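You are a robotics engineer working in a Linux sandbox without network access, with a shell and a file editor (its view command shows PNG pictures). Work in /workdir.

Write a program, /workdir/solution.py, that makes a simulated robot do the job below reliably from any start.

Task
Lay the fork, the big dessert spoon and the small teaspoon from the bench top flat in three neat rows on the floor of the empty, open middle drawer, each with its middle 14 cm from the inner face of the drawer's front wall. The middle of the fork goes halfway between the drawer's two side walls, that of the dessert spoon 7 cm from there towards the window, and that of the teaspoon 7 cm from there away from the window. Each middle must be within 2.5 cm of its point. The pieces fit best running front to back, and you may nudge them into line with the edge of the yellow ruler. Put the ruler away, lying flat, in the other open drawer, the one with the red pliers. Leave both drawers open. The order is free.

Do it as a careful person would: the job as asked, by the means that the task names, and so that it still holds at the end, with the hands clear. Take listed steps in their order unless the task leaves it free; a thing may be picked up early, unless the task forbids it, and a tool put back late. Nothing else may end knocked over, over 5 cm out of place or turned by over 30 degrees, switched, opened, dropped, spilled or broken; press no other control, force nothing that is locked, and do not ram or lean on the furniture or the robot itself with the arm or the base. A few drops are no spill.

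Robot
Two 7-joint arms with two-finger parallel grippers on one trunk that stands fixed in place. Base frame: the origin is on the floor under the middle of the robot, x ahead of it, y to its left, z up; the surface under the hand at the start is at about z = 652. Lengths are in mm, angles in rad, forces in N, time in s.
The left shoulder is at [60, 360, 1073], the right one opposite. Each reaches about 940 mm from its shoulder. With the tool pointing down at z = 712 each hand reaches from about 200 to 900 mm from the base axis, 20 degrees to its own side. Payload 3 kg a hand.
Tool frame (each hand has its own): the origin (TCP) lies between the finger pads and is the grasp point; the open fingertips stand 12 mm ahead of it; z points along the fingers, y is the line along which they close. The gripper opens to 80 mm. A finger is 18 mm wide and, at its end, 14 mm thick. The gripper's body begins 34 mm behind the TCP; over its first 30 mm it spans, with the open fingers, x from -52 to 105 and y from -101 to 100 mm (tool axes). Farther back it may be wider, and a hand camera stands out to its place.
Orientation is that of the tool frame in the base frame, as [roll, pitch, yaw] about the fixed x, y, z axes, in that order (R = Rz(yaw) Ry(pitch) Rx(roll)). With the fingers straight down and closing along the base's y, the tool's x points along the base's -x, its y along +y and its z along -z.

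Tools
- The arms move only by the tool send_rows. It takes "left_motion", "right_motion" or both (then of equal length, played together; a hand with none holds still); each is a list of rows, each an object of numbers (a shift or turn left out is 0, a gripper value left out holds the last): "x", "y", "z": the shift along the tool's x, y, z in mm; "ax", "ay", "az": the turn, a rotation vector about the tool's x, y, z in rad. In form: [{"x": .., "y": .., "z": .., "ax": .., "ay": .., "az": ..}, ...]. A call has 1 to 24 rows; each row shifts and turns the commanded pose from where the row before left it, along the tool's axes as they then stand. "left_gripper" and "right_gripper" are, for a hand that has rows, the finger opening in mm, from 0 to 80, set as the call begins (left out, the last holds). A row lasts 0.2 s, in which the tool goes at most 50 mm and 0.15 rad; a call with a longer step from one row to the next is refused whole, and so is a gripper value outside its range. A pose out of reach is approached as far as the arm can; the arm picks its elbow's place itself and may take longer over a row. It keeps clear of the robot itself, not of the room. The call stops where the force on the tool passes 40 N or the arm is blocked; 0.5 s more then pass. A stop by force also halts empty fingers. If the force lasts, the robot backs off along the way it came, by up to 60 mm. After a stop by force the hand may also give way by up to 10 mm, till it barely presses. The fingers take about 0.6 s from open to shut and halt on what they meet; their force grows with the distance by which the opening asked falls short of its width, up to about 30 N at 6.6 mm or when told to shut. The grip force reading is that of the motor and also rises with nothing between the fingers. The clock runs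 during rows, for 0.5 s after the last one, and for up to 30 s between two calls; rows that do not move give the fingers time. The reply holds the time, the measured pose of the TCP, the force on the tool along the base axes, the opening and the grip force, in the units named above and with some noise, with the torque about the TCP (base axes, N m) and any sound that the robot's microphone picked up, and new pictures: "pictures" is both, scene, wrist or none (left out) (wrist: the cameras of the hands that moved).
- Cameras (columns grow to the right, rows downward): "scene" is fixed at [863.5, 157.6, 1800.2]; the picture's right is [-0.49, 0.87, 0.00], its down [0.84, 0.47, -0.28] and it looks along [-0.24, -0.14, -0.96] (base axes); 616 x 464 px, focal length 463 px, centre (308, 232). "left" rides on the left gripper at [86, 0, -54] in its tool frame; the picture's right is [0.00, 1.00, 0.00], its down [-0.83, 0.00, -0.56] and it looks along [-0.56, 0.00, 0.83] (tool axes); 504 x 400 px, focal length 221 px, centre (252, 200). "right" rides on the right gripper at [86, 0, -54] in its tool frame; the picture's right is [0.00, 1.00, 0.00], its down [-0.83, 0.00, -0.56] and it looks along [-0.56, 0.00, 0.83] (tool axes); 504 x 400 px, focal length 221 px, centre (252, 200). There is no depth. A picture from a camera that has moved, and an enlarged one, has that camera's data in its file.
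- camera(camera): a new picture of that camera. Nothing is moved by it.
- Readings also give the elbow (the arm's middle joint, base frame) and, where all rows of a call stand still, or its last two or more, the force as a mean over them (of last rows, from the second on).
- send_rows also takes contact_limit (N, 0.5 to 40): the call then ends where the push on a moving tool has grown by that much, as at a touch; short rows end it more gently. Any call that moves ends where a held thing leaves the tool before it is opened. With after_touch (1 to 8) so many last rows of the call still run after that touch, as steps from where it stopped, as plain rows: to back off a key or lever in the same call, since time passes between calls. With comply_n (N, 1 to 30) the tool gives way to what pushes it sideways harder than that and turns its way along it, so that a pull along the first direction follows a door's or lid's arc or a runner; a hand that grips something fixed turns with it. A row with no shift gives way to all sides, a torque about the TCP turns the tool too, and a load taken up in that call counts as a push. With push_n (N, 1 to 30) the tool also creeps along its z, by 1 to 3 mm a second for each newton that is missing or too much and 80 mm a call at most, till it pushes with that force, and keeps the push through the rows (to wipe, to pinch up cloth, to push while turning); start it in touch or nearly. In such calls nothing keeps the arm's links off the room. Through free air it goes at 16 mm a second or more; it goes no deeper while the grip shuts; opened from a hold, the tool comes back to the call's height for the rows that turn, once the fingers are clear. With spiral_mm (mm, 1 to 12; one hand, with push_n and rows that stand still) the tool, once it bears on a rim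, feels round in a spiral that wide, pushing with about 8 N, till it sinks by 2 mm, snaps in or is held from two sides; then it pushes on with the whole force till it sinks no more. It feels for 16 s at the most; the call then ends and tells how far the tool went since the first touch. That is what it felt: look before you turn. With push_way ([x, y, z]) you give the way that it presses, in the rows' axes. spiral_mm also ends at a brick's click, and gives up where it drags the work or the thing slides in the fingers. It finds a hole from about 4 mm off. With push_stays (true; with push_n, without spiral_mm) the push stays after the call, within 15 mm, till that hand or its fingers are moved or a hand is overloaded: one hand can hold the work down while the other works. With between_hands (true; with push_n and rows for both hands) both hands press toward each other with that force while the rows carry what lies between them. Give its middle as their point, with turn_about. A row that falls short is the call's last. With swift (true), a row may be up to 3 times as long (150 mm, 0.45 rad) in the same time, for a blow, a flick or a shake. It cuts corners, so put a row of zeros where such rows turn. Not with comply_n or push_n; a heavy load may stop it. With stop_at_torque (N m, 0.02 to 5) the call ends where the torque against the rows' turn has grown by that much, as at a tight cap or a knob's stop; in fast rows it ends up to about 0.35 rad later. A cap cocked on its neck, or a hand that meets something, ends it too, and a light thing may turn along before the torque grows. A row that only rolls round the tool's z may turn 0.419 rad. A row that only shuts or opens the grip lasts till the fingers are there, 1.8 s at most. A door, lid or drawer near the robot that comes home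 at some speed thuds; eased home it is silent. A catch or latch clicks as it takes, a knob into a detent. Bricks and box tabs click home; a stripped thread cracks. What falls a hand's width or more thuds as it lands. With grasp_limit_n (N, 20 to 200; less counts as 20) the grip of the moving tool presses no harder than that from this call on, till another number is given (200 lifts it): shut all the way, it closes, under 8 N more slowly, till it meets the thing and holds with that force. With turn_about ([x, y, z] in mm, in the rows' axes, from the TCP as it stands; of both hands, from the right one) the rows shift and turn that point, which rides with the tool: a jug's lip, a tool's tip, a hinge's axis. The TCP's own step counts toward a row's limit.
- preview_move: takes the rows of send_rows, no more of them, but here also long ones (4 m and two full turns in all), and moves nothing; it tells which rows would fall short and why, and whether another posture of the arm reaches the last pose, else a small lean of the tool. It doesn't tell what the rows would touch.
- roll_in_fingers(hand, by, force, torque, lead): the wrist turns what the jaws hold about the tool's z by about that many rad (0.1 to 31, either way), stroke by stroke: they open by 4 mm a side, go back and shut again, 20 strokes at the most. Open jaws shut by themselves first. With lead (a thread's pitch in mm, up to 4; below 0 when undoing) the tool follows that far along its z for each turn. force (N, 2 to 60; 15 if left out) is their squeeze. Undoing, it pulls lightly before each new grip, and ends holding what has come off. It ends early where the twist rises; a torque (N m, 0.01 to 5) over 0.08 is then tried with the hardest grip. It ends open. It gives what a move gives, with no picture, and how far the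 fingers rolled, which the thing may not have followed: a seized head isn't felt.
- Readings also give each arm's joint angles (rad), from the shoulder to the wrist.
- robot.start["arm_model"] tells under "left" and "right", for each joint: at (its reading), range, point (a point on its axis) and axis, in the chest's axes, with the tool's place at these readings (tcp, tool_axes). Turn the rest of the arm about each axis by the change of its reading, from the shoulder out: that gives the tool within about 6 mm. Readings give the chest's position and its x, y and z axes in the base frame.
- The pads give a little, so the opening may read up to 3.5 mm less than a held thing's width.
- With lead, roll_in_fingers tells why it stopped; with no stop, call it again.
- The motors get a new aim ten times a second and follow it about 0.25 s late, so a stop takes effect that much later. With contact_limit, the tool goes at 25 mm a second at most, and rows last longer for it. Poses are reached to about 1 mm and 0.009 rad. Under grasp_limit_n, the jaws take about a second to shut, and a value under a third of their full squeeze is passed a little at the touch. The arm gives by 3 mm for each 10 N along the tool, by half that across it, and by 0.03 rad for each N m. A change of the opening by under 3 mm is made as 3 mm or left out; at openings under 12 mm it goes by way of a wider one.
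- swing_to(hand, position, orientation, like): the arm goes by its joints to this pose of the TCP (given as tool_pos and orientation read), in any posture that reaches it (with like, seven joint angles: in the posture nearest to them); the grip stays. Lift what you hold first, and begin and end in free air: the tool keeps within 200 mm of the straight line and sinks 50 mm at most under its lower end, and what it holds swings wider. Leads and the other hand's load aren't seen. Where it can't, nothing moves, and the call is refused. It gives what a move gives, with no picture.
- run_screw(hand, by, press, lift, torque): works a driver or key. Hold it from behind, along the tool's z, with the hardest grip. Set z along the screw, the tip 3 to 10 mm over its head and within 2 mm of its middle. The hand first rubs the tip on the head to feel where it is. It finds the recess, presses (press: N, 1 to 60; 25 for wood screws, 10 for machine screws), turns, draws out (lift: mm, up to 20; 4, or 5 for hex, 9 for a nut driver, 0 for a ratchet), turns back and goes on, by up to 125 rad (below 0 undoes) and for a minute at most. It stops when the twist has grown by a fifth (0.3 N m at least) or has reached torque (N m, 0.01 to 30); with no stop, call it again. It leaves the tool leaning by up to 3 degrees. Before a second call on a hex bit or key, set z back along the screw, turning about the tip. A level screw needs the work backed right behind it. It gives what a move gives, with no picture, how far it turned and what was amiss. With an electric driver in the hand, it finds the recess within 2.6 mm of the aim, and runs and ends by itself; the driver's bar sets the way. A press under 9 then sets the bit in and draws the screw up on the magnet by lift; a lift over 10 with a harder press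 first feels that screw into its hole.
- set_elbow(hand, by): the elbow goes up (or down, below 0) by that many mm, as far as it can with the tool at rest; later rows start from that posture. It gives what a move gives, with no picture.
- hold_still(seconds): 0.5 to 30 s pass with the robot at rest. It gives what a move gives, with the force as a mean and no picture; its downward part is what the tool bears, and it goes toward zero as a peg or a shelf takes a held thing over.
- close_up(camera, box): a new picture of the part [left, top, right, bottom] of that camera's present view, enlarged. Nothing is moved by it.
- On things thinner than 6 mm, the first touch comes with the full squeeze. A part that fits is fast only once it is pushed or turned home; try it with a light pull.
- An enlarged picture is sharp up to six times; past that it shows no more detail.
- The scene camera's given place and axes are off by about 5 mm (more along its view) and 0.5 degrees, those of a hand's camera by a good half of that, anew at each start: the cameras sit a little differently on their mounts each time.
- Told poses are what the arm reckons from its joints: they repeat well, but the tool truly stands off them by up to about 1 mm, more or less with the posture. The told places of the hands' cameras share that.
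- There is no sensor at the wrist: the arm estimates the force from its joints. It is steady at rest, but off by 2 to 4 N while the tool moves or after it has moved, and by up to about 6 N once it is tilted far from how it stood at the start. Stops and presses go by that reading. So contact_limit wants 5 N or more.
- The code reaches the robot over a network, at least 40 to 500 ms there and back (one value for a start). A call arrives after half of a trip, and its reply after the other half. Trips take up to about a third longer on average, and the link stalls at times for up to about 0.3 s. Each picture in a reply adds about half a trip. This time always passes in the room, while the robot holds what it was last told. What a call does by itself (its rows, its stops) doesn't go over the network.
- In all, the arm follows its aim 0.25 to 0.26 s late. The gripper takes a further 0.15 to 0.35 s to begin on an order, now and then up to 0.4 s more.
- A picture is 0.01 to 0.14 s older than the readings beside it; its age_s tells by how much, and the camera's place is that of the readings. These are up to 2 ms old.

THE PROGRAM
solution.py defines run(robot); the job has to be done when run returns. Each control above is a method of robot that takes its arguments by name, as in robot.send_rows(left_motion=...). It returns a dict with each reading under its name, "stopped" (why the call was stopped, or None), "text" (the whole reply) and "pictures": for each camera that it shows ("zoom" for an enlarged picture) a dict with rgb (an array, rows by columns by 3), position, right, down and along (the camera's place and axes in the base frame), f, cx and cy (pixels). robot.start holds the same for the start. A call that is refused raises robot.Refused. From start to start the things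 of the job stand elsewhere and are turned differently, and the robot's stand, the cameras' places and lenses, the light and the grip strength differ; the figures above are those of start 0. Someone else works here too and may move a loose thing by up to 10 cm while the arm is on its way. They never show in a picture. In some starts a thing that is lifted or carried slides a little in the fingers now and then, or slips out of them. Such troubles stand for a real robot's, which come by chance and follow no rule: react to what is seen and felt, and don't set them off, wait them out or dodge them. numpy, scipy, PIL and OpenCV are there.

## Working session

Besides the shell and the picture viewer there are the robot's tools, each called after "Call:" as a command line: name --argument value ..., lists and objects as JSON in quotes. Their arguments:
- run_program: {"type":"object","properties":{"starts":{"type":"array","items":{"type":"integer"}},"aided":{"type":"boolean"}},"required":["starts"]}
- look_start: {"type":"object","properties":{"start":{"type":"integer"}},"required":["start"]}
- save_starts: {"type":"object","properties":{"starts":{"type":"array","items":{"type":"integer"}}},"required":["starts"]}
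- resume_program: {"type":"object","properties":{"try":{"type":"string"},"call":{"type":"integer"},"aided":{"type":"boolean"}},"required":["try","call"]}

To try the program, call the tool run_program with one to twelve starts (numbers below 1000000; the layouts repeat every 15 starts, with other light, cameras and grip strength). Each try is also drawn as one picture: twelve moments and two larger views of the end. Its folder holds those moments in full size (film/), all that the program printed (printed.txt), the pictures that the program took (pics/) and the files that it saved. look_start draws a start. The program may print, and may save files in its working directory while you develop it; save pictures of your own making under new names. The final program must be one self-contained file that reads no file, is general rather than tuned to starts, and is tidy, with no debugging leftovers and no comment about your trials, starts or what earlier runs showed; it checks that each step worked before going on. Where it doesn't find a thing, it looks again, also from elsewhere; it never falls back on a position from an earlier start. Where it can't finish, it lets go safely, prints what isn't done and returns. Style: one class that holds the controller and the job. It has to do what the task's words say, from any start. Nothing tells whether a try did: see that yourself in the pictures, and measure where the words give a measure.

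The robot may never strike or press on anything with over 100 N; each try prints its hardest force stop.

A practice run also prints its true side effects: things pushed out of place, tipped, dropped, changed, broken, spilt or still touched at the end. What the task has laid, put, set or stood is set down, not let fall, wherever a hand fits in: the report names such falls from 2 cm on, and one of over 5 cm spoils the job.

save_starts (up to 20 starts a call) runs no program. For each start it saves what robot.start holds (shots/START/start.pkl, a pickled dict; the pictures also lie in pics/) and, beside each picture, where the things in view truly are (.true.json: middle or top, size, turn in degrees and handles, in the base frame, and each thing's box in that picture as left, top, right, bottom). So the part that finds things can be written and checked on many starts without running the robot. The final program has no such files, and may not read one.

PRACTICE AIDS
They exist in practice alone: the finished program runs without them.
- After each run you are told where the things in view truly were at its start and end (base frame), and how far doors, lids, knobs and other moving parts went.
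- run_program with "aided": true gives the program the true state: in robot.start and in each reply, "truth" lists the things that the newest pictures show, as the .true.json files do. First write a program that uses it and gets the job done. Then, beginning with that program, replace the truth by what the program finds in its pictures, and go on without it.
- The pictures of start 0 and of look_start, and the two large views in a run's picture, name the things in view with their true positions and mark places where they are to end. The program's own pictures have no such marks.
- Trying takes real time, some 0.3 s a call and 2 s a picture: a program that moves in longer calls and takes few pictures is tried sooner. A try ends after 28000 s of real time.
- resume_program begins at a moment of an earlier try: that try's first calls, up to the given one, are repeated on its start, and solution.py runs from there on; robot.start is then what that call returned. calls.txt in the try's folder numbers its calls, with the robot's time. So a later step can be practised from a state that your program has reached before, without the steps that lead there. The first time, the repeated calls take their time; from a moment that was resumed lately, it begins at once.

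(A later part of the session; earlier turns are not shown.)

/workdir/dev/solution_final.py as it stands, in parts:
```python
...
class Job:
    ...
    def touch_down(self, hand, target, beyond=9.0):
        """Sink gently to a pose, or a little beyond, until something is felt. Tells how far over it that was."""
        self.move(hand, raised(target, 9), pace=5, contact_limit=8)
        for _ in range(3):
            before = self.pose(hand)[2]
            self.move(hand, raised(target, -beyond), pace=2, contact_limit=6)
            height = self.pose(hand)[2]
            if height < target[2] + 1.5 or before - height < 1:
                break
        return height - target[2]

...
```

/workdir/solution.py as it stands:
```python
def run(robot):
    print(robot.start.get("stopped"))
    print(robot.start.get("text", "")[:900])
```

Call:
resume_program --try "049_start708" --call 96

```text
start 708: the program ran to its end; ended at 154 s after 0 calls; force stops 1, the hardest at 40 N; side effects: none; picture: runs/050_start708/film.png
truly, at the start (base frame, mm): fork middle [776.0, 142.0, 811.0], turned -10.0 degrees; silverware drawer inside top [540.0, 150.0, 652.0], turned -90.0 degrees; dessert spoon middle [763.0, 270.0, 809.0], turned 15.0 degrees; teaspoon middle [737.0, 56.0, 807.0], turned -20.0 degrees; ruler middle [774.0, -385.0, 801.0], turned -68.0 degrees; tool drawer inside top [540.0, -315.0, 652.0], turned -90.0 degrees; punch lever middle [925.0, -510.0, 1048.0], turned to -0.0 degrees (shut 0.0, open 80.0); tool drawer middle [525.0, -315.0, 674.0], slid to 330.0 (shut 0.0, open 330.0); punch pin middle [900.0, -510.0, 873.0], slid to 0.0 (shut 0.0, open 16.0); silverware drawer middle [525.0, 150.0, 674.0], slid to 330.0 (shut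 0.0, open 330.0); pliers middle [437.0, -222.0, 660.0], turned -86.0 degrees
truly, at the end (base frame, mm): fork middle [523.0, 146.0, 663.0], turned 0.0 degrees; silverware drawer inside top [540.0, 150.0, 652.0], turned -90.0 degrees; dessert spoon middle [521.0, 216.0, 661.0], turned 0.0 degrees; teaspoon middle [519.0, 76.0, 659.0], turned -1.0 degrees; ruler middle [516.0, -319.0, 653.0], turned -90.0 degrees; tool drawer inside top [540.0, -315.0, 652.0], turned -90.0 degrees; tool drawer middle [525.0, -315.0, 674.0], slid to 330.0 (shut 0.0, open 330.0); silverware drawer middle [525.0, 150.0, 674.0], slid to 330.0 (shut 0.0, open 330.0); pliers middle [437.0, -222.0, 660.0], turned -86.0 degrees; punch pin middle [900.0, -510.0, 873.0], slid to 0.0 (shut 0.0, open 16.0); punch lever middle [925.0, -510.0, 1048.0], turned to -0.0 degrees (shut 0.0, open 80.0)
truly, parts that move: punch lever turns from 0 (shut) to 80 (open) degrees: -0 at the start, -0 to -0 on the way, -0 at the end; tool drawer slides from 0 (shut) to 330 (open) mm: 330 at the start, 330 to 330 on the way, 330 at the end; punch pin slides from 0 (shut) to 16 (open) mm: 0 at the start, 0 to 0 on the way, 0 at the end; silverware drawer slides from 0 (shut) to 330 (open) mm: 330 at the start, 330 to 330 on the way, 330 at the end
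None
t: 154.5
left_tool_pos: [511.4, 226.1, 1002.3]
left_orientation: [-3.14, 0.009, -3.138]
left_contact_force: [-0.8, -1.6, -2.4]
left_ft_torque: [0.1, -0.1, 0.0]
left_gripper_width: 79.7
left_grip_force: 0.1
left_joint angles: [0.096, -0.145, 0.19, 2.426, 0.035, 0.848, 0.265]
left_elbow: [93.1, 341.2, 1397.1]
right_tool_pos: [509.0, -354.7, 1001.9]
right_orientation: [3.142, -0.005, 3.141]
right_contact_force: [-0.2, 0.4, -0.2]
right_ft_torque: [-0.07, -0.28, 0.06]
right_gripper_width: 79.9
right_grip_force: 0.0
right_joint angles: [-0.131, -0.201, 0.141, 2.485, 0.037, 0.862, -0.017]
right_elbow: [78.0, -350.8, 1398.9]
left joints allow a turn about the tool's z of: [3.84, -1.745]
chest position: [-0.0, 0.0, 1073.1]
chest axes: [[1.0, 0.0001, -0.0001], [-0.0001, 1.0, 0.0], [0.0001, 0.0, 1.0]]
stops so far: 1, the hardest at 40 N
```

Call:
resume_program --try "049_start708" --call 18

```text
start 708: the program ran to its end; ended at 24 s after 0 calls; force stops 0; side effects: silver fork is still touched; picture: runs/051_start708/film.png
truly, at the start (base frame, mm): fork middle [776.0, 142.0, 811.0], turned -10.0 degrees; silverware drawer inside top [540.0, 150.0, 652.0], turned -90.0 degrees; dessert spoon middle [763.0, 270.0, 809.0], turned 15.0 degrees; teaspoon middle [737.0, 56.0, 807.0], turned -20.0 degrees; ruler middle [774.0, -385.0, 801.0], turned -68.0 degrees; tool drawer inside top [540.0, -315.0, 652.0], turned -90.0 degrees; punch lever middle [925.0, -510.0, 1048.0], turned to -0.0 degrees (shut 0.0, open 80.0); tool drawer middle [525.0, -315.0, 674.0], slid to 330.0 (shut 0.0, open 330.0); punch pin middle [900.0, -510.0, 873.0], slid to 0.0 (shut 0.0, open 16.0); silverware drawer middle [525.0, 150.0, 674.0], slid to 330.0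 (shut 0.0, open 330.0); pliers middle [437.0, -222.0, 660.0], turned -86.0 degrees
truly, at the end (base frame, mm): fork middle [776.0, 142.0, 811.0], turned -11.0 degrees; silverware drawer inside top [540.0, 150.0, 652.0], turned -90.0 degrees; dessert spoon middle [763.0, 270.0, 809.0], turned 15.0 degrees; teaspoon middle [737.0, 56.0, 807.0], turned -20.0 degrees; ruler middle [774.0, -385.0, 801.0], turned -68.0 degrees; tool drawer inside top [540.0, -315.0, 652.0], turned -90.0 degrees; small letter stamp middle [970.0, 221.0, 803.0], turned -82.0 degrees; small letter stamp middle [965.0, 253.0, 803.0], turned -96.0 degrees; heart stamp middle [995.0, 193.0, 803.0], turned -87.0 degrees; notebook page middle [1016.0, 82.0, 811.0], its own corners [[915.0, 157.0, 811.0], [912.0, 11.0, 811.0], [1117.0, 7.0, 811.0], [1119.0, 153.0, 811.0]], 100% lying open; spiral notebook middle [1019.0, 85.0, 807.0], turned 89.0 degrees; silverware drawer middle [525.0, 150.0, 674.0], slid to 330.0 (shut 0.0, open 330.0); tool drawer middle [525.0, -315.0, 674.0], slid to 330.0 (shut 0.0, open 330.0); finished cuff bracelet middle [952.0, 450.0, 803.0], turned -10.0 degrees; pliers middle [437.0, -222.0, 660.0], turned -86.0 degrees; curled masking tape middle [1142.0, 26.0, 820.0], turned 90.0 degrees
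truly, parts that move: punch lever turns from 0 (shut) to 80 (open) degrees: -0 at the start, -0 to -0 on the way, -0 at the end; tool drawer slides from 0 (shut) to 330 (open) mm: 330 at the start, 330 to 330 on the way, 330 at the end; punch pin slides from 0 (shut) to 16 (open) mm: 0 at the start, 0 to 0 on the way, 0 at the end; silverware drawer slides from 0 (shut) to 330 (open) mm: 330 at the start, 330 to 330 on the way, 330 at the end
None
t: 24.1
left_tool_pos: [772.1, 142.3, 811.6]
left_orientation: [3.136, 0.004, 2.962]
left_contact_force: [-1.0, -1.1, 1.2]
left_mean force: [-1.11, -1.01, 1.29]
left_ft_torque: [0.01, -0.14, 0.08]
left_gripper_width: 6.5
left_grip_force: 34.2
left_joint angles: [0.237, 0.944, 0.084, 1.3, -0.094, 0.899, 0.164]
left_elbow: [353.9, 282.0, 1191.9]
right_tool_pos: [508.8, -354.6, 996.0]
right_orientation: [3.134, -0.005, 3.14]
right_contact_force: [-2.2, 0.0, -0.2]
right_mean force: [-2.06, -0.02, -0.26]
right_ft_torque: [-0.16, -0.39, 0.0]
right_gripper_width: 79.9
right_grip_force: 0.1
right_joint angles: [0.035, -0.19, -0.024, 2.494, 0.003, 0.843, 0.01]
right_elbow: [80.9, -361.0, 1399.0]
left joints allow a turn about the tool's z of: [4.189, -2.094]
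chest position: [-0.0, 0.0, 1073.1]
chest axes: [[1.0, 0.0, 0.0], [0.0, 1.0, 0.0], [0.0, 0.0, 1.0]]
```

Call:
resume_program --try "049_start708" --call 73

```text
start 708: the program ran to its end; ended at 113 s after 0 calls; force stops 0; side effects: none; picture: runs/052_start708/film.png
truly, at the start (base frame, mm): fork middle [776.0, 142.0, 811.0], turned -10.0 degrees; silverware drawer inside top [540.0, 150.0, 652.0], turned -90.0 degrees; dessert spoon middle [763.0, 270.0, 809.0], turned 15.0 degrees; teaspoon middle [737.0, 56.0, 807.0], turned -20.0 degrees; ruler middle [774.0, -385.0, 801.0], turned -68.0 degrees; tool drawer inside top [540.0, -315.0, 652.0], turned -90.0 degrees; punch lever middle [925.0, -510.0, 1048.0], turned to -0.0 degrees (shut 0.0, open 80.0); tool drawer middle [525.0, -315.0, 674.0], slid to 330.0 (shut 0.0, open 330.0); punch pin middle [900.0, -510.0, 873.0], slid to 0.0 (shut 0.0, open 16.0); silverware drawer middle [525.0, 150.0, 674.0], slid to 330.0 (shut 0.0, open 330.0); pliers middle [437.0, -222.0, 660.0], turned -86.0 degrees
truly, at the end (base frame, mm): fork middle [523.0, 146.0, 663.0], turned 0.0 degrees; silverware drawer inside top [540.0, 150.0, 652.0], turned -90.0 degrees; dessert spoon middle [521.0, 216.0, 661.0], turned 0.0 degrees; teaspoon middle [519.0, 76.0, 659.0], turned -1.0 degrees; ruler middle [688.0, -315.0, 801.0], turned 0.0 degrees; tool drawer inside top [540.0, -315.0, 652.0], turned -90.0 degrees; tool drawer middle [525.0, -315.0, 674.0], slid to 330.0 (shut 0.0, open 330.0); pliers middle [437.0, -222.0, 660.0], turned -86.0 degrees; silverware drawer middle [525.0, 150.0, 674.0], slid to 330.0 (shut 0.0, open 330.0); steel dish middle [1039.0, -201.0, 814.0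], turned -90.0 degrees; blue masking tape roll middle [1044.0, -192.0, 816.0], turned -90.0 degrees; punch lever middle [925.0, -510.0, 1048.0], turned to -0.0 degrees (shut 0.0, open 80.0)
truly, parts that move: punch lever turns from 0 (shut) to 80 (open) degrees: -0 at the start, -0 to -0 on the way, -0 at the end; tool drawer slides from 0 (shut) to 330 (open) mm: 330 at the start, 330 to 330 on the way, 330 at the end; punch pin slides from 0 (shut) to 16 (open) mm: 0 at the start, 0 to 0 on the way, 0 at the end; silverware drawer slides from 0 (shut) to 330 (open) mm: 330 at the start, 330 to 330 on the way, 330 at the end
None
t: 113.1
left_tool_pos: [513.2, 225.0, 1001.5]
left_orientation: [3.138, -0.005, 3.139]
left_contact_force: [-0.7, -1.0, -0.6]
left_mean force: [-0.74, -0.98, -0.54]
left_ft_torque: [0.08, -0.2, 0.05]
left_gripper_width: 79.7
left_grip_force: 0.1
left_joint angles: [0.096, -0.131, 0.192, 2.409, 0.03, 0.867, 0.264]
left_elbow: [97.9, 341.0, 1396.9]
right_tool_pos: [687.0, -314.7, 815.1]
right_orientation: [3.14, 0.0, 3.136]
right_contact_force: [-2.1, -0.7, -0.3]
right_mean force: [-2.13, -0.59, -0.45]
right_ft_torque: [-0.02, -0.3, 0.17]
right_gripper_width: 46.8
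right_grip_force: 0.1
right_joint angles: [0.026, 0.611, 0.047, 1.904, -0.042, 0.628, 0.105]
right_elbow: [307.9, -350.0, 1285.0]
right joints allow a turn about the tool's z of: [2.618, -4.363]
chest position: [-0.0, 0.0, 1073.1]
chest axes: [[1.0, 0.0, 0.0], [0.0, 1.0, 0.0], [0.0, 0.0, 1.0]]
```

Call:
resume_program --try "049_start708" --call 83

```text
start 708: the program ran to its end; ended at 127 s after 0 calls; force stops 0; side effects: ruler is still touched; picture: runs/053_start708/film.png
truly, at the start (base frame, mm): fork middle [776.0, 142.0, 811.0], turned -10.0 degrees; silverware drawer inside top [540.0, 150.0, 652.0], turned -90.0 degrees; dessert spoon middle [763.0, 270.0, 809.0], turned 15.0 degrees; teaspoon middle [737.0, 56.0, 807.0], turned -20.0 degrees; ruler middle [774.0, -385.0, 801.0], turned -68.0 degrees; tool drawer inside top [540.0, -315.0, 652.0], turned -90.0 degrees; punch lever middle [925.0, -510.0, 1048.0], turned to -0.0 degrees (shut 0.0, open 80.0); tool drawer middle [525.0, -315.0, 674.0], slid to 330.0 (shut 0.0, open 330.0); punch pin middle [900.0, -510.0, 873.0], slid to 0.0 (shut 0.0, open 16.0); silverware drawer middle [525.0, 150.0, 674.0], slid to 330.0 (shut 0.0, open 330.0); pliers middle [437.0, -222.0, 660.0], turned -86.0 degrees
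truly, at the end (base frame, mm): fork middle [523.0, 146.0, 663.0], turned 0.0 degrees; silverware drawer inside top [540.0, 150.0, 652.0], turned -90.0 degrees; dessert spoon middle [521.0, 216.0, 661.0], turned 0.0 degrees; teaspoon middle [519.0, 76.0, 659.0], turned -1.0 degrees; ruler middle [688.0, -315.0, 844.0], turned 0.0 degrees; tool drawer inside top [540.0, -315.0, 652.0], turned -90.0 degrees; tool drawer middle [525.0, -315.0, 674.0], slid to 330.0 (shut 0.0, open 330.0); pliers middle [437.0, -222.0, 660.0], turned -86.0 degrees; silverware drawer middle [525.0, 150.0, 674.0], slid to 330.0 (shut 0.0, open 330.0); punch lever middle [925.0, -510.0, 1048.0], turned to -0.0 degrees (shut 0.0, open 80.0); steel dish middle [1039.0, -201.0, 814.0], turned -90.0 degrees; blue masking tape roll middle [1044.0, -192.0, 816.0], turned -90.0 degrees
truly, parts that move: punch lever turns from 0 (shut) to 80 (open) degrees: -0 at the start, -0 to -0 on the way, -0 at the end; tool drawer slides from 0 (shut) to 330 (open) mm: 330 at the start, 330 to 330 on the way, 330 at the end; punch pin slides from 0 (shut) to 16 (open) mm: 0 at the start, 0 to 0 on the way, 0 at the end; silverware drawer slides from 0 (shut) to 330 (open) mm: 330 at the start, 330 to 330 on the way, 330 at the end
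None
t: 127.5
left_tool_pos: [513.3, 225.0, 1001.5]
left_orientation: [3.138, -0.007, 3.139]
left_contact_force: [-0.9, -0.1, -1.1]
left_ft_torque: [-0.01, -0.14, 0.0]
left_gripper_width: 79.7
left_grip_force: 0.1
left_joint angles: [0.096, -0.131, 0.192, 2.409, 0.03, 0.867, 0.264]
left_elbow: [98.1, 341.2, 1397.1]
right_tool_pos: [631.8, -315.0, 845.1]
right_orientation: [-3.136, 0.002, 3.136]
right_contact_force: [-0.3, -0.4, -1.0]
right_ft_torque: [-0.06, -0.18, 0.01]
right_gripper_width: 33.1
right_grip_force: 34.0
right_joint angles: [0.037, 0.424, 0.042, 2.135, -0.042, 0.581, 0.115]
right_elbow: [265.0, -348.8, 1326.9]
right joints allow a turn about the tool's z of: [2.618, -4.363]
chest position: [-0.0, 0.0, 1073.1]
chest axes: [[1.0, 0.0, 0.0], [0.0, 1.0, 0.0], [0.0, 0.0, 1.0]]
```

Call:
resume_program --try "049_start708" --call 89

```text
start 708: the program ran to its end; ended at 140 s after 0 calls; force stops 1, the hardest at 40 N; side effects: none; picture: runs/054_start708/film.png
truly, at the start (base frame, mm): fork middle [776.0, 142.0, 811.0], turned -10.0 degrees; silverware drawer inside top [540.0, 150.0, 652.0], turned -90.0 degrees; dessert spoon middle [763.0, 270.0, 809.0], turned 15.0 degrees; teaspoon middle [737.0, 56.0, 807.0], turned -20.0 degrees; ruler middle [774.0, -385.0, 801.0], turned -68.0 degrees; tool drawer inside top [540.0, -315.0, 652.0], turned -90.0 degrees; punch lever middle [925.0, -510.0, 1048.0], turned to -0.0 degrees (shut 0.0, open 80.0); tool drawer middle [525.0, -315.0, 674.0], slid to 330.0 (shut 0.0, open 330.0); punch pin middle [900.0, -510.0, 873.0], slid to 0.0 (shut 0.0, open 16.0); silverware drawer middle [525.0, 150.0, 674.0], slid to 330.0 (shut 0.0, open 330.0); pliers middle [437.0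, -222.0, 660.0], turned -86.0 degrees
truly, at the end (base frame, mm): fork middle [523.0, 146.0, 663.0], turned 0.0 degrees; silverware drawer inside top [540.0, 150.0, 652.0], turned -90.0 degrees; dessert spoon middle [521.0, 216.0, 661.0], turned 0.0 degrees; teaspoon middle [519.0, 76.0, 659.0], turned -1.0 degrees; ruler middle [516.0, -319.0, 653.0], turned -90.0 degrees; tool drawer inside top [540.0, -315.0, 652.0], turned -90.0 degrees; tool drawer middle [525.0, -315.0, 674.0], slid to 330.0 (shut 0.0, open 330.0); pliers middle [437.0, -222.0, 660.0], turned -86.0 degrees; silverware drawer middle [525.0, 150.0, 674.0], slid to 330.0 (shut 0.0, open 330.0)
truly, parts that move: punch lever turns from 0 (shut) to 80 (open) degrees: -0 at the start, -0 to -0 on the way, -0 at the end; tool drawer slides from 0 (shut) to 330 (open) mm: 330 at the start, 330 to 330 on the way, 330 at the end; punch pin slides from 0 (shut) to 16 (open) mm: 0 at the start, 0 to 0 on the way, 0 at the end; silverware drawer slides from 0 (shut) to 330 (open) mm: 330 at the start, 330 to 330 on the way, 330 at the end
None
t: 140.4
left_tool_pos: [513.2, 225.0, 1001.5]
left_orientation: [3.138, -0.005, 3.139]
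left_contact_force: [-1.9, 0.3, -0.5]
left_mean force: [-1.95, 0.31, -0.54]
left_ft_torque: [-0.05, -0.27, 0.03]
left_gripper_width: 79.7
left_grip_force: 0.1
left_joint angles: [0.096, -0.131, 0.192, 2.409, 0.03, 0.867, 0.264]
left_elbow: [97.9, 341.0, 1396.9]
right_tool_pos: [516.5, -263.0, 665.2]
right_orientation: [3.141, -0.002, 1.571]
right_contact_force: [-1.7, -0.1, -0.7]
right_mean force: [-1.6, -0.07, -0.75]
right_ft_torque: [-0.03, -0.19, 0.04]
right_gripper_width: 47.0
right_grip_force: 0.1
right_joint angles: [0.305, 0.744, -0.033, 2.332, 0.342, 0.07, 1.51]
right_elbow: [322.9, -280.0, 1250.0]
right joints allow a turn about the tool's z of: [1.222, -6.283]
chest position: [-0.0, 0.0, 1073.1]
chest axes: [[1.0, 0.0, 0.0], [0.0, 1.0, 0.0], [0.0, 0.0, 1.0]]
stops so far: 1, the hardest at 4
```

Call:
resume_program --try "049_start708" --call 87

```text
start 708: the program ran to its end; ended at 138 s after 0 calls; force stops 1, the hardest at 40 N; side effects: ruler is still touched; picture: runs/055_start708/film.png
truly, at the start (base frame, mm): fork middle [776.0, 142.0, 811.0], turned -10.0 degrees; silverware drawer inside top [540.0, 150.0, 652.0], turned -90.0 degrees; dessert spoon middle [763.0, 270.0, 809.0], turned 15.0 degrees; teaspoon middle [737.0, 56.0, 807.0], turned -20.0 degrees; ruler middle [774.0, -385.0, 801.0], turned -68.0 degrees; tool drawer inside top [540.0, -315.0, 652.0], turned -90.0 degrees; punch lever middle [925.0, -510.0, 1048.0], turned to -0.0 degrees (shut 0.0, open 80.0); tool drawer middle [525.0, -315.0, 674.0], slid to 330.0 (shut 0.0, open 330.0); punch pin middle [900.0, -510.0, 873.0], slid to 0.0 (shut 0.0, open 16.0); silverware drawer middle [525.0, 150.0, 674.0], slid to 330.0 (shut 0.0, open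 330.0); pliers middle [437.0, -222.0, 660.0], turned -86.0 degrees
truly, at the end (base frame, mm): fork middle [523.0, 146.0, 663.0], turned 0.0 degrees; silverware drawer inside top [540.0, 150.0, 652.0], turned -90.0 degrees; dessert spoon middle [521.0, 216.0, 661.0], turned 0.0 degrees; teaspoon middle [519.0, 76.0, 659.0], turned -1.0 degrees; ruler middle [517.0, -319.0, 663.0], turned -90.0 degrees; tool drawer inside top [540.0, -315.0, 652.0], turned -90.0 degrees; tool drawer middle [525.0, -315.0, 674.0], slid to 330.0 (shut 0.0, open 330.0); pliers middle [437.0, -222.0, 660.0], turned -86.0 degrees; silverware drawer middle [525.0, 150.0, 674.0], slid to 330.0 (shut 0.0, open 330.0)
truly, parts that move: punch lever turns from 0 (shut) to 80 (open) degrees: -0 at the start, -0 to -0 on the way, -0 at the end; tool drawer slides from 0 (shut) to 330 (open) mm: 330 at the start, 330 to 330 on the way, 330 at the end; punch pin slides from 0 (shut) to 16 (open) mm: 0 at the start, 0 to 0 on the way, 0 at the end; silverware drawer slides from 0 (shut) to 330 (open) mm: 330 at the start, 330 to 330 on the way, 330 at the end
stopped in row 8 (right hand): the force on the tool passed its limit at 40 N (the readings are from after the stop); the commanded pose is now the measured one
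t: 138.1
left_tool_pos: [513.3, 225.0, 1001.5]
left_orientation: [3.138, -0.005, 3.139]
left_contact_force: [-2.0, 0.4, -0.5]
left_ft_torque: [-0.05, -0.27, 0.03]
left_gripper_width: 79.7
left_grip_force: 0.1
left_joint angles: [0.096, -0.131, 0.192, 2.409, 0.03, 0.867, 0.264]
left_elbow: [98.1, 341.2, 1397.1]
right_tool_pos: [516.2, -263.2, 664.3]
right_orientation: [3.142, -0.002, 1.57]
right_contact_force: [-1.0, -0.4, -1.0]
right_ft_torque: [0.0, -0.08, 0.03]
right_gripper_width: 33.1
right_grip_force: 34.0
right_joint angles: [0.304, 0.745, -0.031, 2.33, 0.342, 0.07, 1.51]
right_elbow: [323.0, -279.8, 1248.9]
right joints allow a turn about the tool's z of: [1.222, -6.283]
chest position: [-0.0, 0.0, 1073.1]
chest axes: [[1.0, 0.0, 0.0], [0.0, 1.0, 0.0], [0.0, 0.0, 1.0]]
stops so far: 1, the hardest at 40 N
stopped in row 8 (right hand): the force on the tool passed its limit at 40
```

```bash
cd /workdir && cat > dev/stress.py <<'EOF'
import numpy as np, re
def run(robot):
    rng=np.random.default_rng(0)
    for pace in (2,1,0.5):
        hits=[]; zs=[]
        for k in range(60):
            robot.send_rows(right_motion=[{'z':-float(rng.uniform(3,5))}])
            r=robot.send_rows(right_motion=[{'z':pace}]*int(8/pace), contact_limit=6)
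            m=re.search(r'limit at (\d+)', r['stopped'] or '')
            if m: hits.append(int(m.group(1)))
            zs.append(r['right_tool_pos'][2])
        print(pace,hits,np.round(np.percentile(zs,[0,50,100]),1),r['right_gripper_width'],r['right_joint angles'])
EOF
cp dev/stress.py solution.py
```

```text
(no output)
```

Call:
resume_program --try "049_start708" --call 87

```text
start 708: the program ran to its end; ended at 677 s after 360 calls; force stops 3, the hardest at 40 N; side effects: ruler is still touched; tool drawer is still touched; picture: runs/056_start708/film.png
truly, at the start (base frame, mm): fork middle [776.0, 142.0, 811.0], turned -10.0 degrees; silverware drawer inside top [540.0, 150.0, 652.0], turned -90.0 degrees; dessert spoon middle [763.0, 270.0, 809.0], turned 15.0 degrees; teaspoon middle [737.0, 56.0, 807.0], turned -20.0 degrees; ruler middle [774.0, -385.0, 801.0], turned -68.0 degrees; tool drawer inside top [540.0, -315.0, 652.0], turned -90.0 degrees; punch lever middle [925.0, -510.0, 1048.0], turned to -0.0 degrees (shut 0.0, open 80.0); tool drawer middle [525.0, -315.0, 674.0], slid to 330.0 (shut 0.0, open 330.0); punch pin middle [900.0, -510.0, 873.0], slid to 0.0 (shut 0.0, open 16.0); silverware drawer middle [525.0, 150.0, 674.0], slid to 330.0 (shut 0.0, open 330.0); pliers middle [437.0, -222.0, 660.0], turned -86.0 degrees
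truly, at the end (base frame, mm): fork middle [523.0, 146.0, 663.0], turned 0.0 degrees; silverware drawer inside top [540.0, 150.0, 652.0], turned -90.0 degrees; dessert spoon middle [521.0, 216.0, 661.0], turned 0.0 degrees; teaspoon middle [519.0, 76.0, 659.0], turned -1.0 degrees; ruler middle [516.0, -319.0, 663.0], turned -90.0 degrees; tool drawer inside top [541.0, -315.0, 652.0], turned -90.0 degrees; tool drawer middle [526.0, -315.0, 674.0], slid to 329.2 (shut 0.0, open 330.0); pliers middle [438.0, -222.0, 660.0], turned -86.0 degrees; silverware drawer middle [525.0, 150.0, 674.0], slid to 330.0 (shut 0.0, open 330.0)
truly, parts that move: punch lever turns from 0 (shut) to 80 (open) degrees: -0 at the start, -0 to -0 on the way, -0 at the end; tool drawer slides from 0 (shut) to 330 (open) mm: 330 at the start, 329.2 to 330 on the way, 329.2 at the end; punch pin slides from 0 (shut) to 16 (open) mm: 0 at the start, 0 to 0 on the way, 0 at the end; silverware drawer slides from 0 (shut) to 330 (open) mm: 330 at the start, 330 to 330 on the way, 330 at the end
2 [40, 40] [664.1 664.4 664.8] 33.1 [0.339, 0.749, -0.047, 2.323, 0.445, 0.079, 1.429]
1 [] [664.2 664.4 664.6] 33.1 [0.363, 0.752, -0.061, 2.314, 0.52, 0.087, 1.372]
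0.5 [] [664.1 664.4 664.7] 33.1 [0.387, 0.754, -0.073, 2.309, 0.576, 0.094, 1.33]
```

```bash
cd /workdir && cat > dev/stress.py <<'EOF'
import numpy as np, re
def run(robot):
    rng=np.random.default_rng(1)
    hits={2:[],1:[]}; early={2:0,1:0}; z=robot.start['right_tool_pos'][2]
    for k in range(300):
        for pace in (2,1):
            up=float(rng.uniform(3,5))
            robot.send_rows(right_motion=[{'z':-up}])
            r=robot.send_rows(right_motion=[{'z':pace}]*int(8/pace), contact_limit=6)
            m=re.search(r'limit at (\d+)', r['stopped'] or '')
            if m: hits[pace].append((k,int(m.group(1))))
            early[pace]+=r['right_tool_pos'][2]>z+1.2
    print(hits,early,r['right_gripper_width'],r['right_joint angles'])
EOF
cp dev/stress.py solution.py
```

```text
(no output)
```

Call:
resume_program --try "049_start708" --call 87

```text
start 708: the program ran to its end; ended at 1645 s after 1200 calls; force stops 1, the hardest at 40 N; side effects: ruler is still touched; tool drawer is still touched; picture: runs/057_start708/film.png
truly, at the start (base frame, mm): fork middle [776.0, 142.0, 811.0], turned -10.0 degrees; silverware drawer inside top [540.0, 150.0, 652.0], turned -90.0 degrees; dessert spoon middle [763.0, 270.0, 809.0], turned 15.0 degrees; teaspoon middle [737.0, 56.0, 807.0], turned -20.0 degrees; ruler middle [774.0, -385.0, 801.0], turned -68.0 degrees; tool drawer inside top [540.0, -315.0, 652.0], turned -90.0 degrees; punch lever middle [925.0, -510.0, 1048.0], turned to -0.0 degrees (shut 0.0, open 80.0); tool drawer middle [525.0, -315.0, 674.0], slid to 330.0 (shut 0.0, open 330.0); punch pin middle [900.0, -510.0, 873.0], slid to 0.0 (shut 0.0, open 16.0); silverware drawer middle [525.0, 150.0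, 674.0], slid to 330.0 (shut 0.0, open 330.0); pliers middle [437.0, -222.0, 660.0], turned -86.0 degrees
truly, at the end (base frame, mm): fork middle [523.0, 146.0, 663.0], turned 0.0 degrees; silverware drawer inside top [540.0, 150.0, 652.0], turned -90.0 degrees; dessert spoon middle [521.0, 216.0, 661.0], turned 0.0 degrees; teaspoon middle [519.0, 76.0, 659.0], turned -1.0 degrees; ruler middle [517.0, -319.0, 662.0], turned -90.0 degrees; tool drawer inside top [543.0, -315.0, 652.0], turned -90.0 degrees; tool drawer middle [528.0, -315.0, 674.0], slid to 327.4 (shut 0.0, open 330.0); pliers middle [440.0, -222.0, 660.0], turned -86.0 degrees; silverware drawer middle [525.0, 150.0, 674.0], slid to 330.0 (shut 0.0, open 330.0)
truly, parts that move: punch lever turns from 0 (shut) to 80 (open) degrees: -0 at the start, -0 to -0 on the way, -0 at the end; tool drawer slides from 0 (shut) to 330 (open) mm: 330 at the start, 327.4 to 330 on the way, 327.4 at the end; punch pin slides from 0 (shut) to 16 (open) mm: 0 at the start, 0 to 0 on the way, 0 at the end; silverware drawer slides from 0 (shut) to 330 (open) mm: 330 at the start, 330 to 330 on the way, 330 at the end
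{2: [], 1: []} {2: 0, 1: 0} 33.1 [0.466, 0.764, -0.126, 2.286, 0.752, 0.129, 1.197]
```

```bash
cd /workdir && cp dev/ctl.py dev/ctl_v7.py && cp dev/solution_final.py dev/solution_final_v1.py && sed -i 's/self.move(hand, raised(target, -beyond), pace=2, contact_limit=6)/self.move(hand, raised(target, -beyond), pace=1, contact_limit=6)/' dev/ctl.py && cat dev/vis.py dev/ctl.py > solution.py && diff dev/solution_final.py solution.py; python -c "import solution; print('imports', solution.run)"; wc -l solution.py
```

```text
545c545
<             self.move(hand, raised(target, -beyond), pace=2, contact_limit=6)
---
>             self.move(hand, raised(target, -beyond), pace=1, contact_limit=6)
imports <function run at 0x7f7140668a40>
1047 solution.py
```

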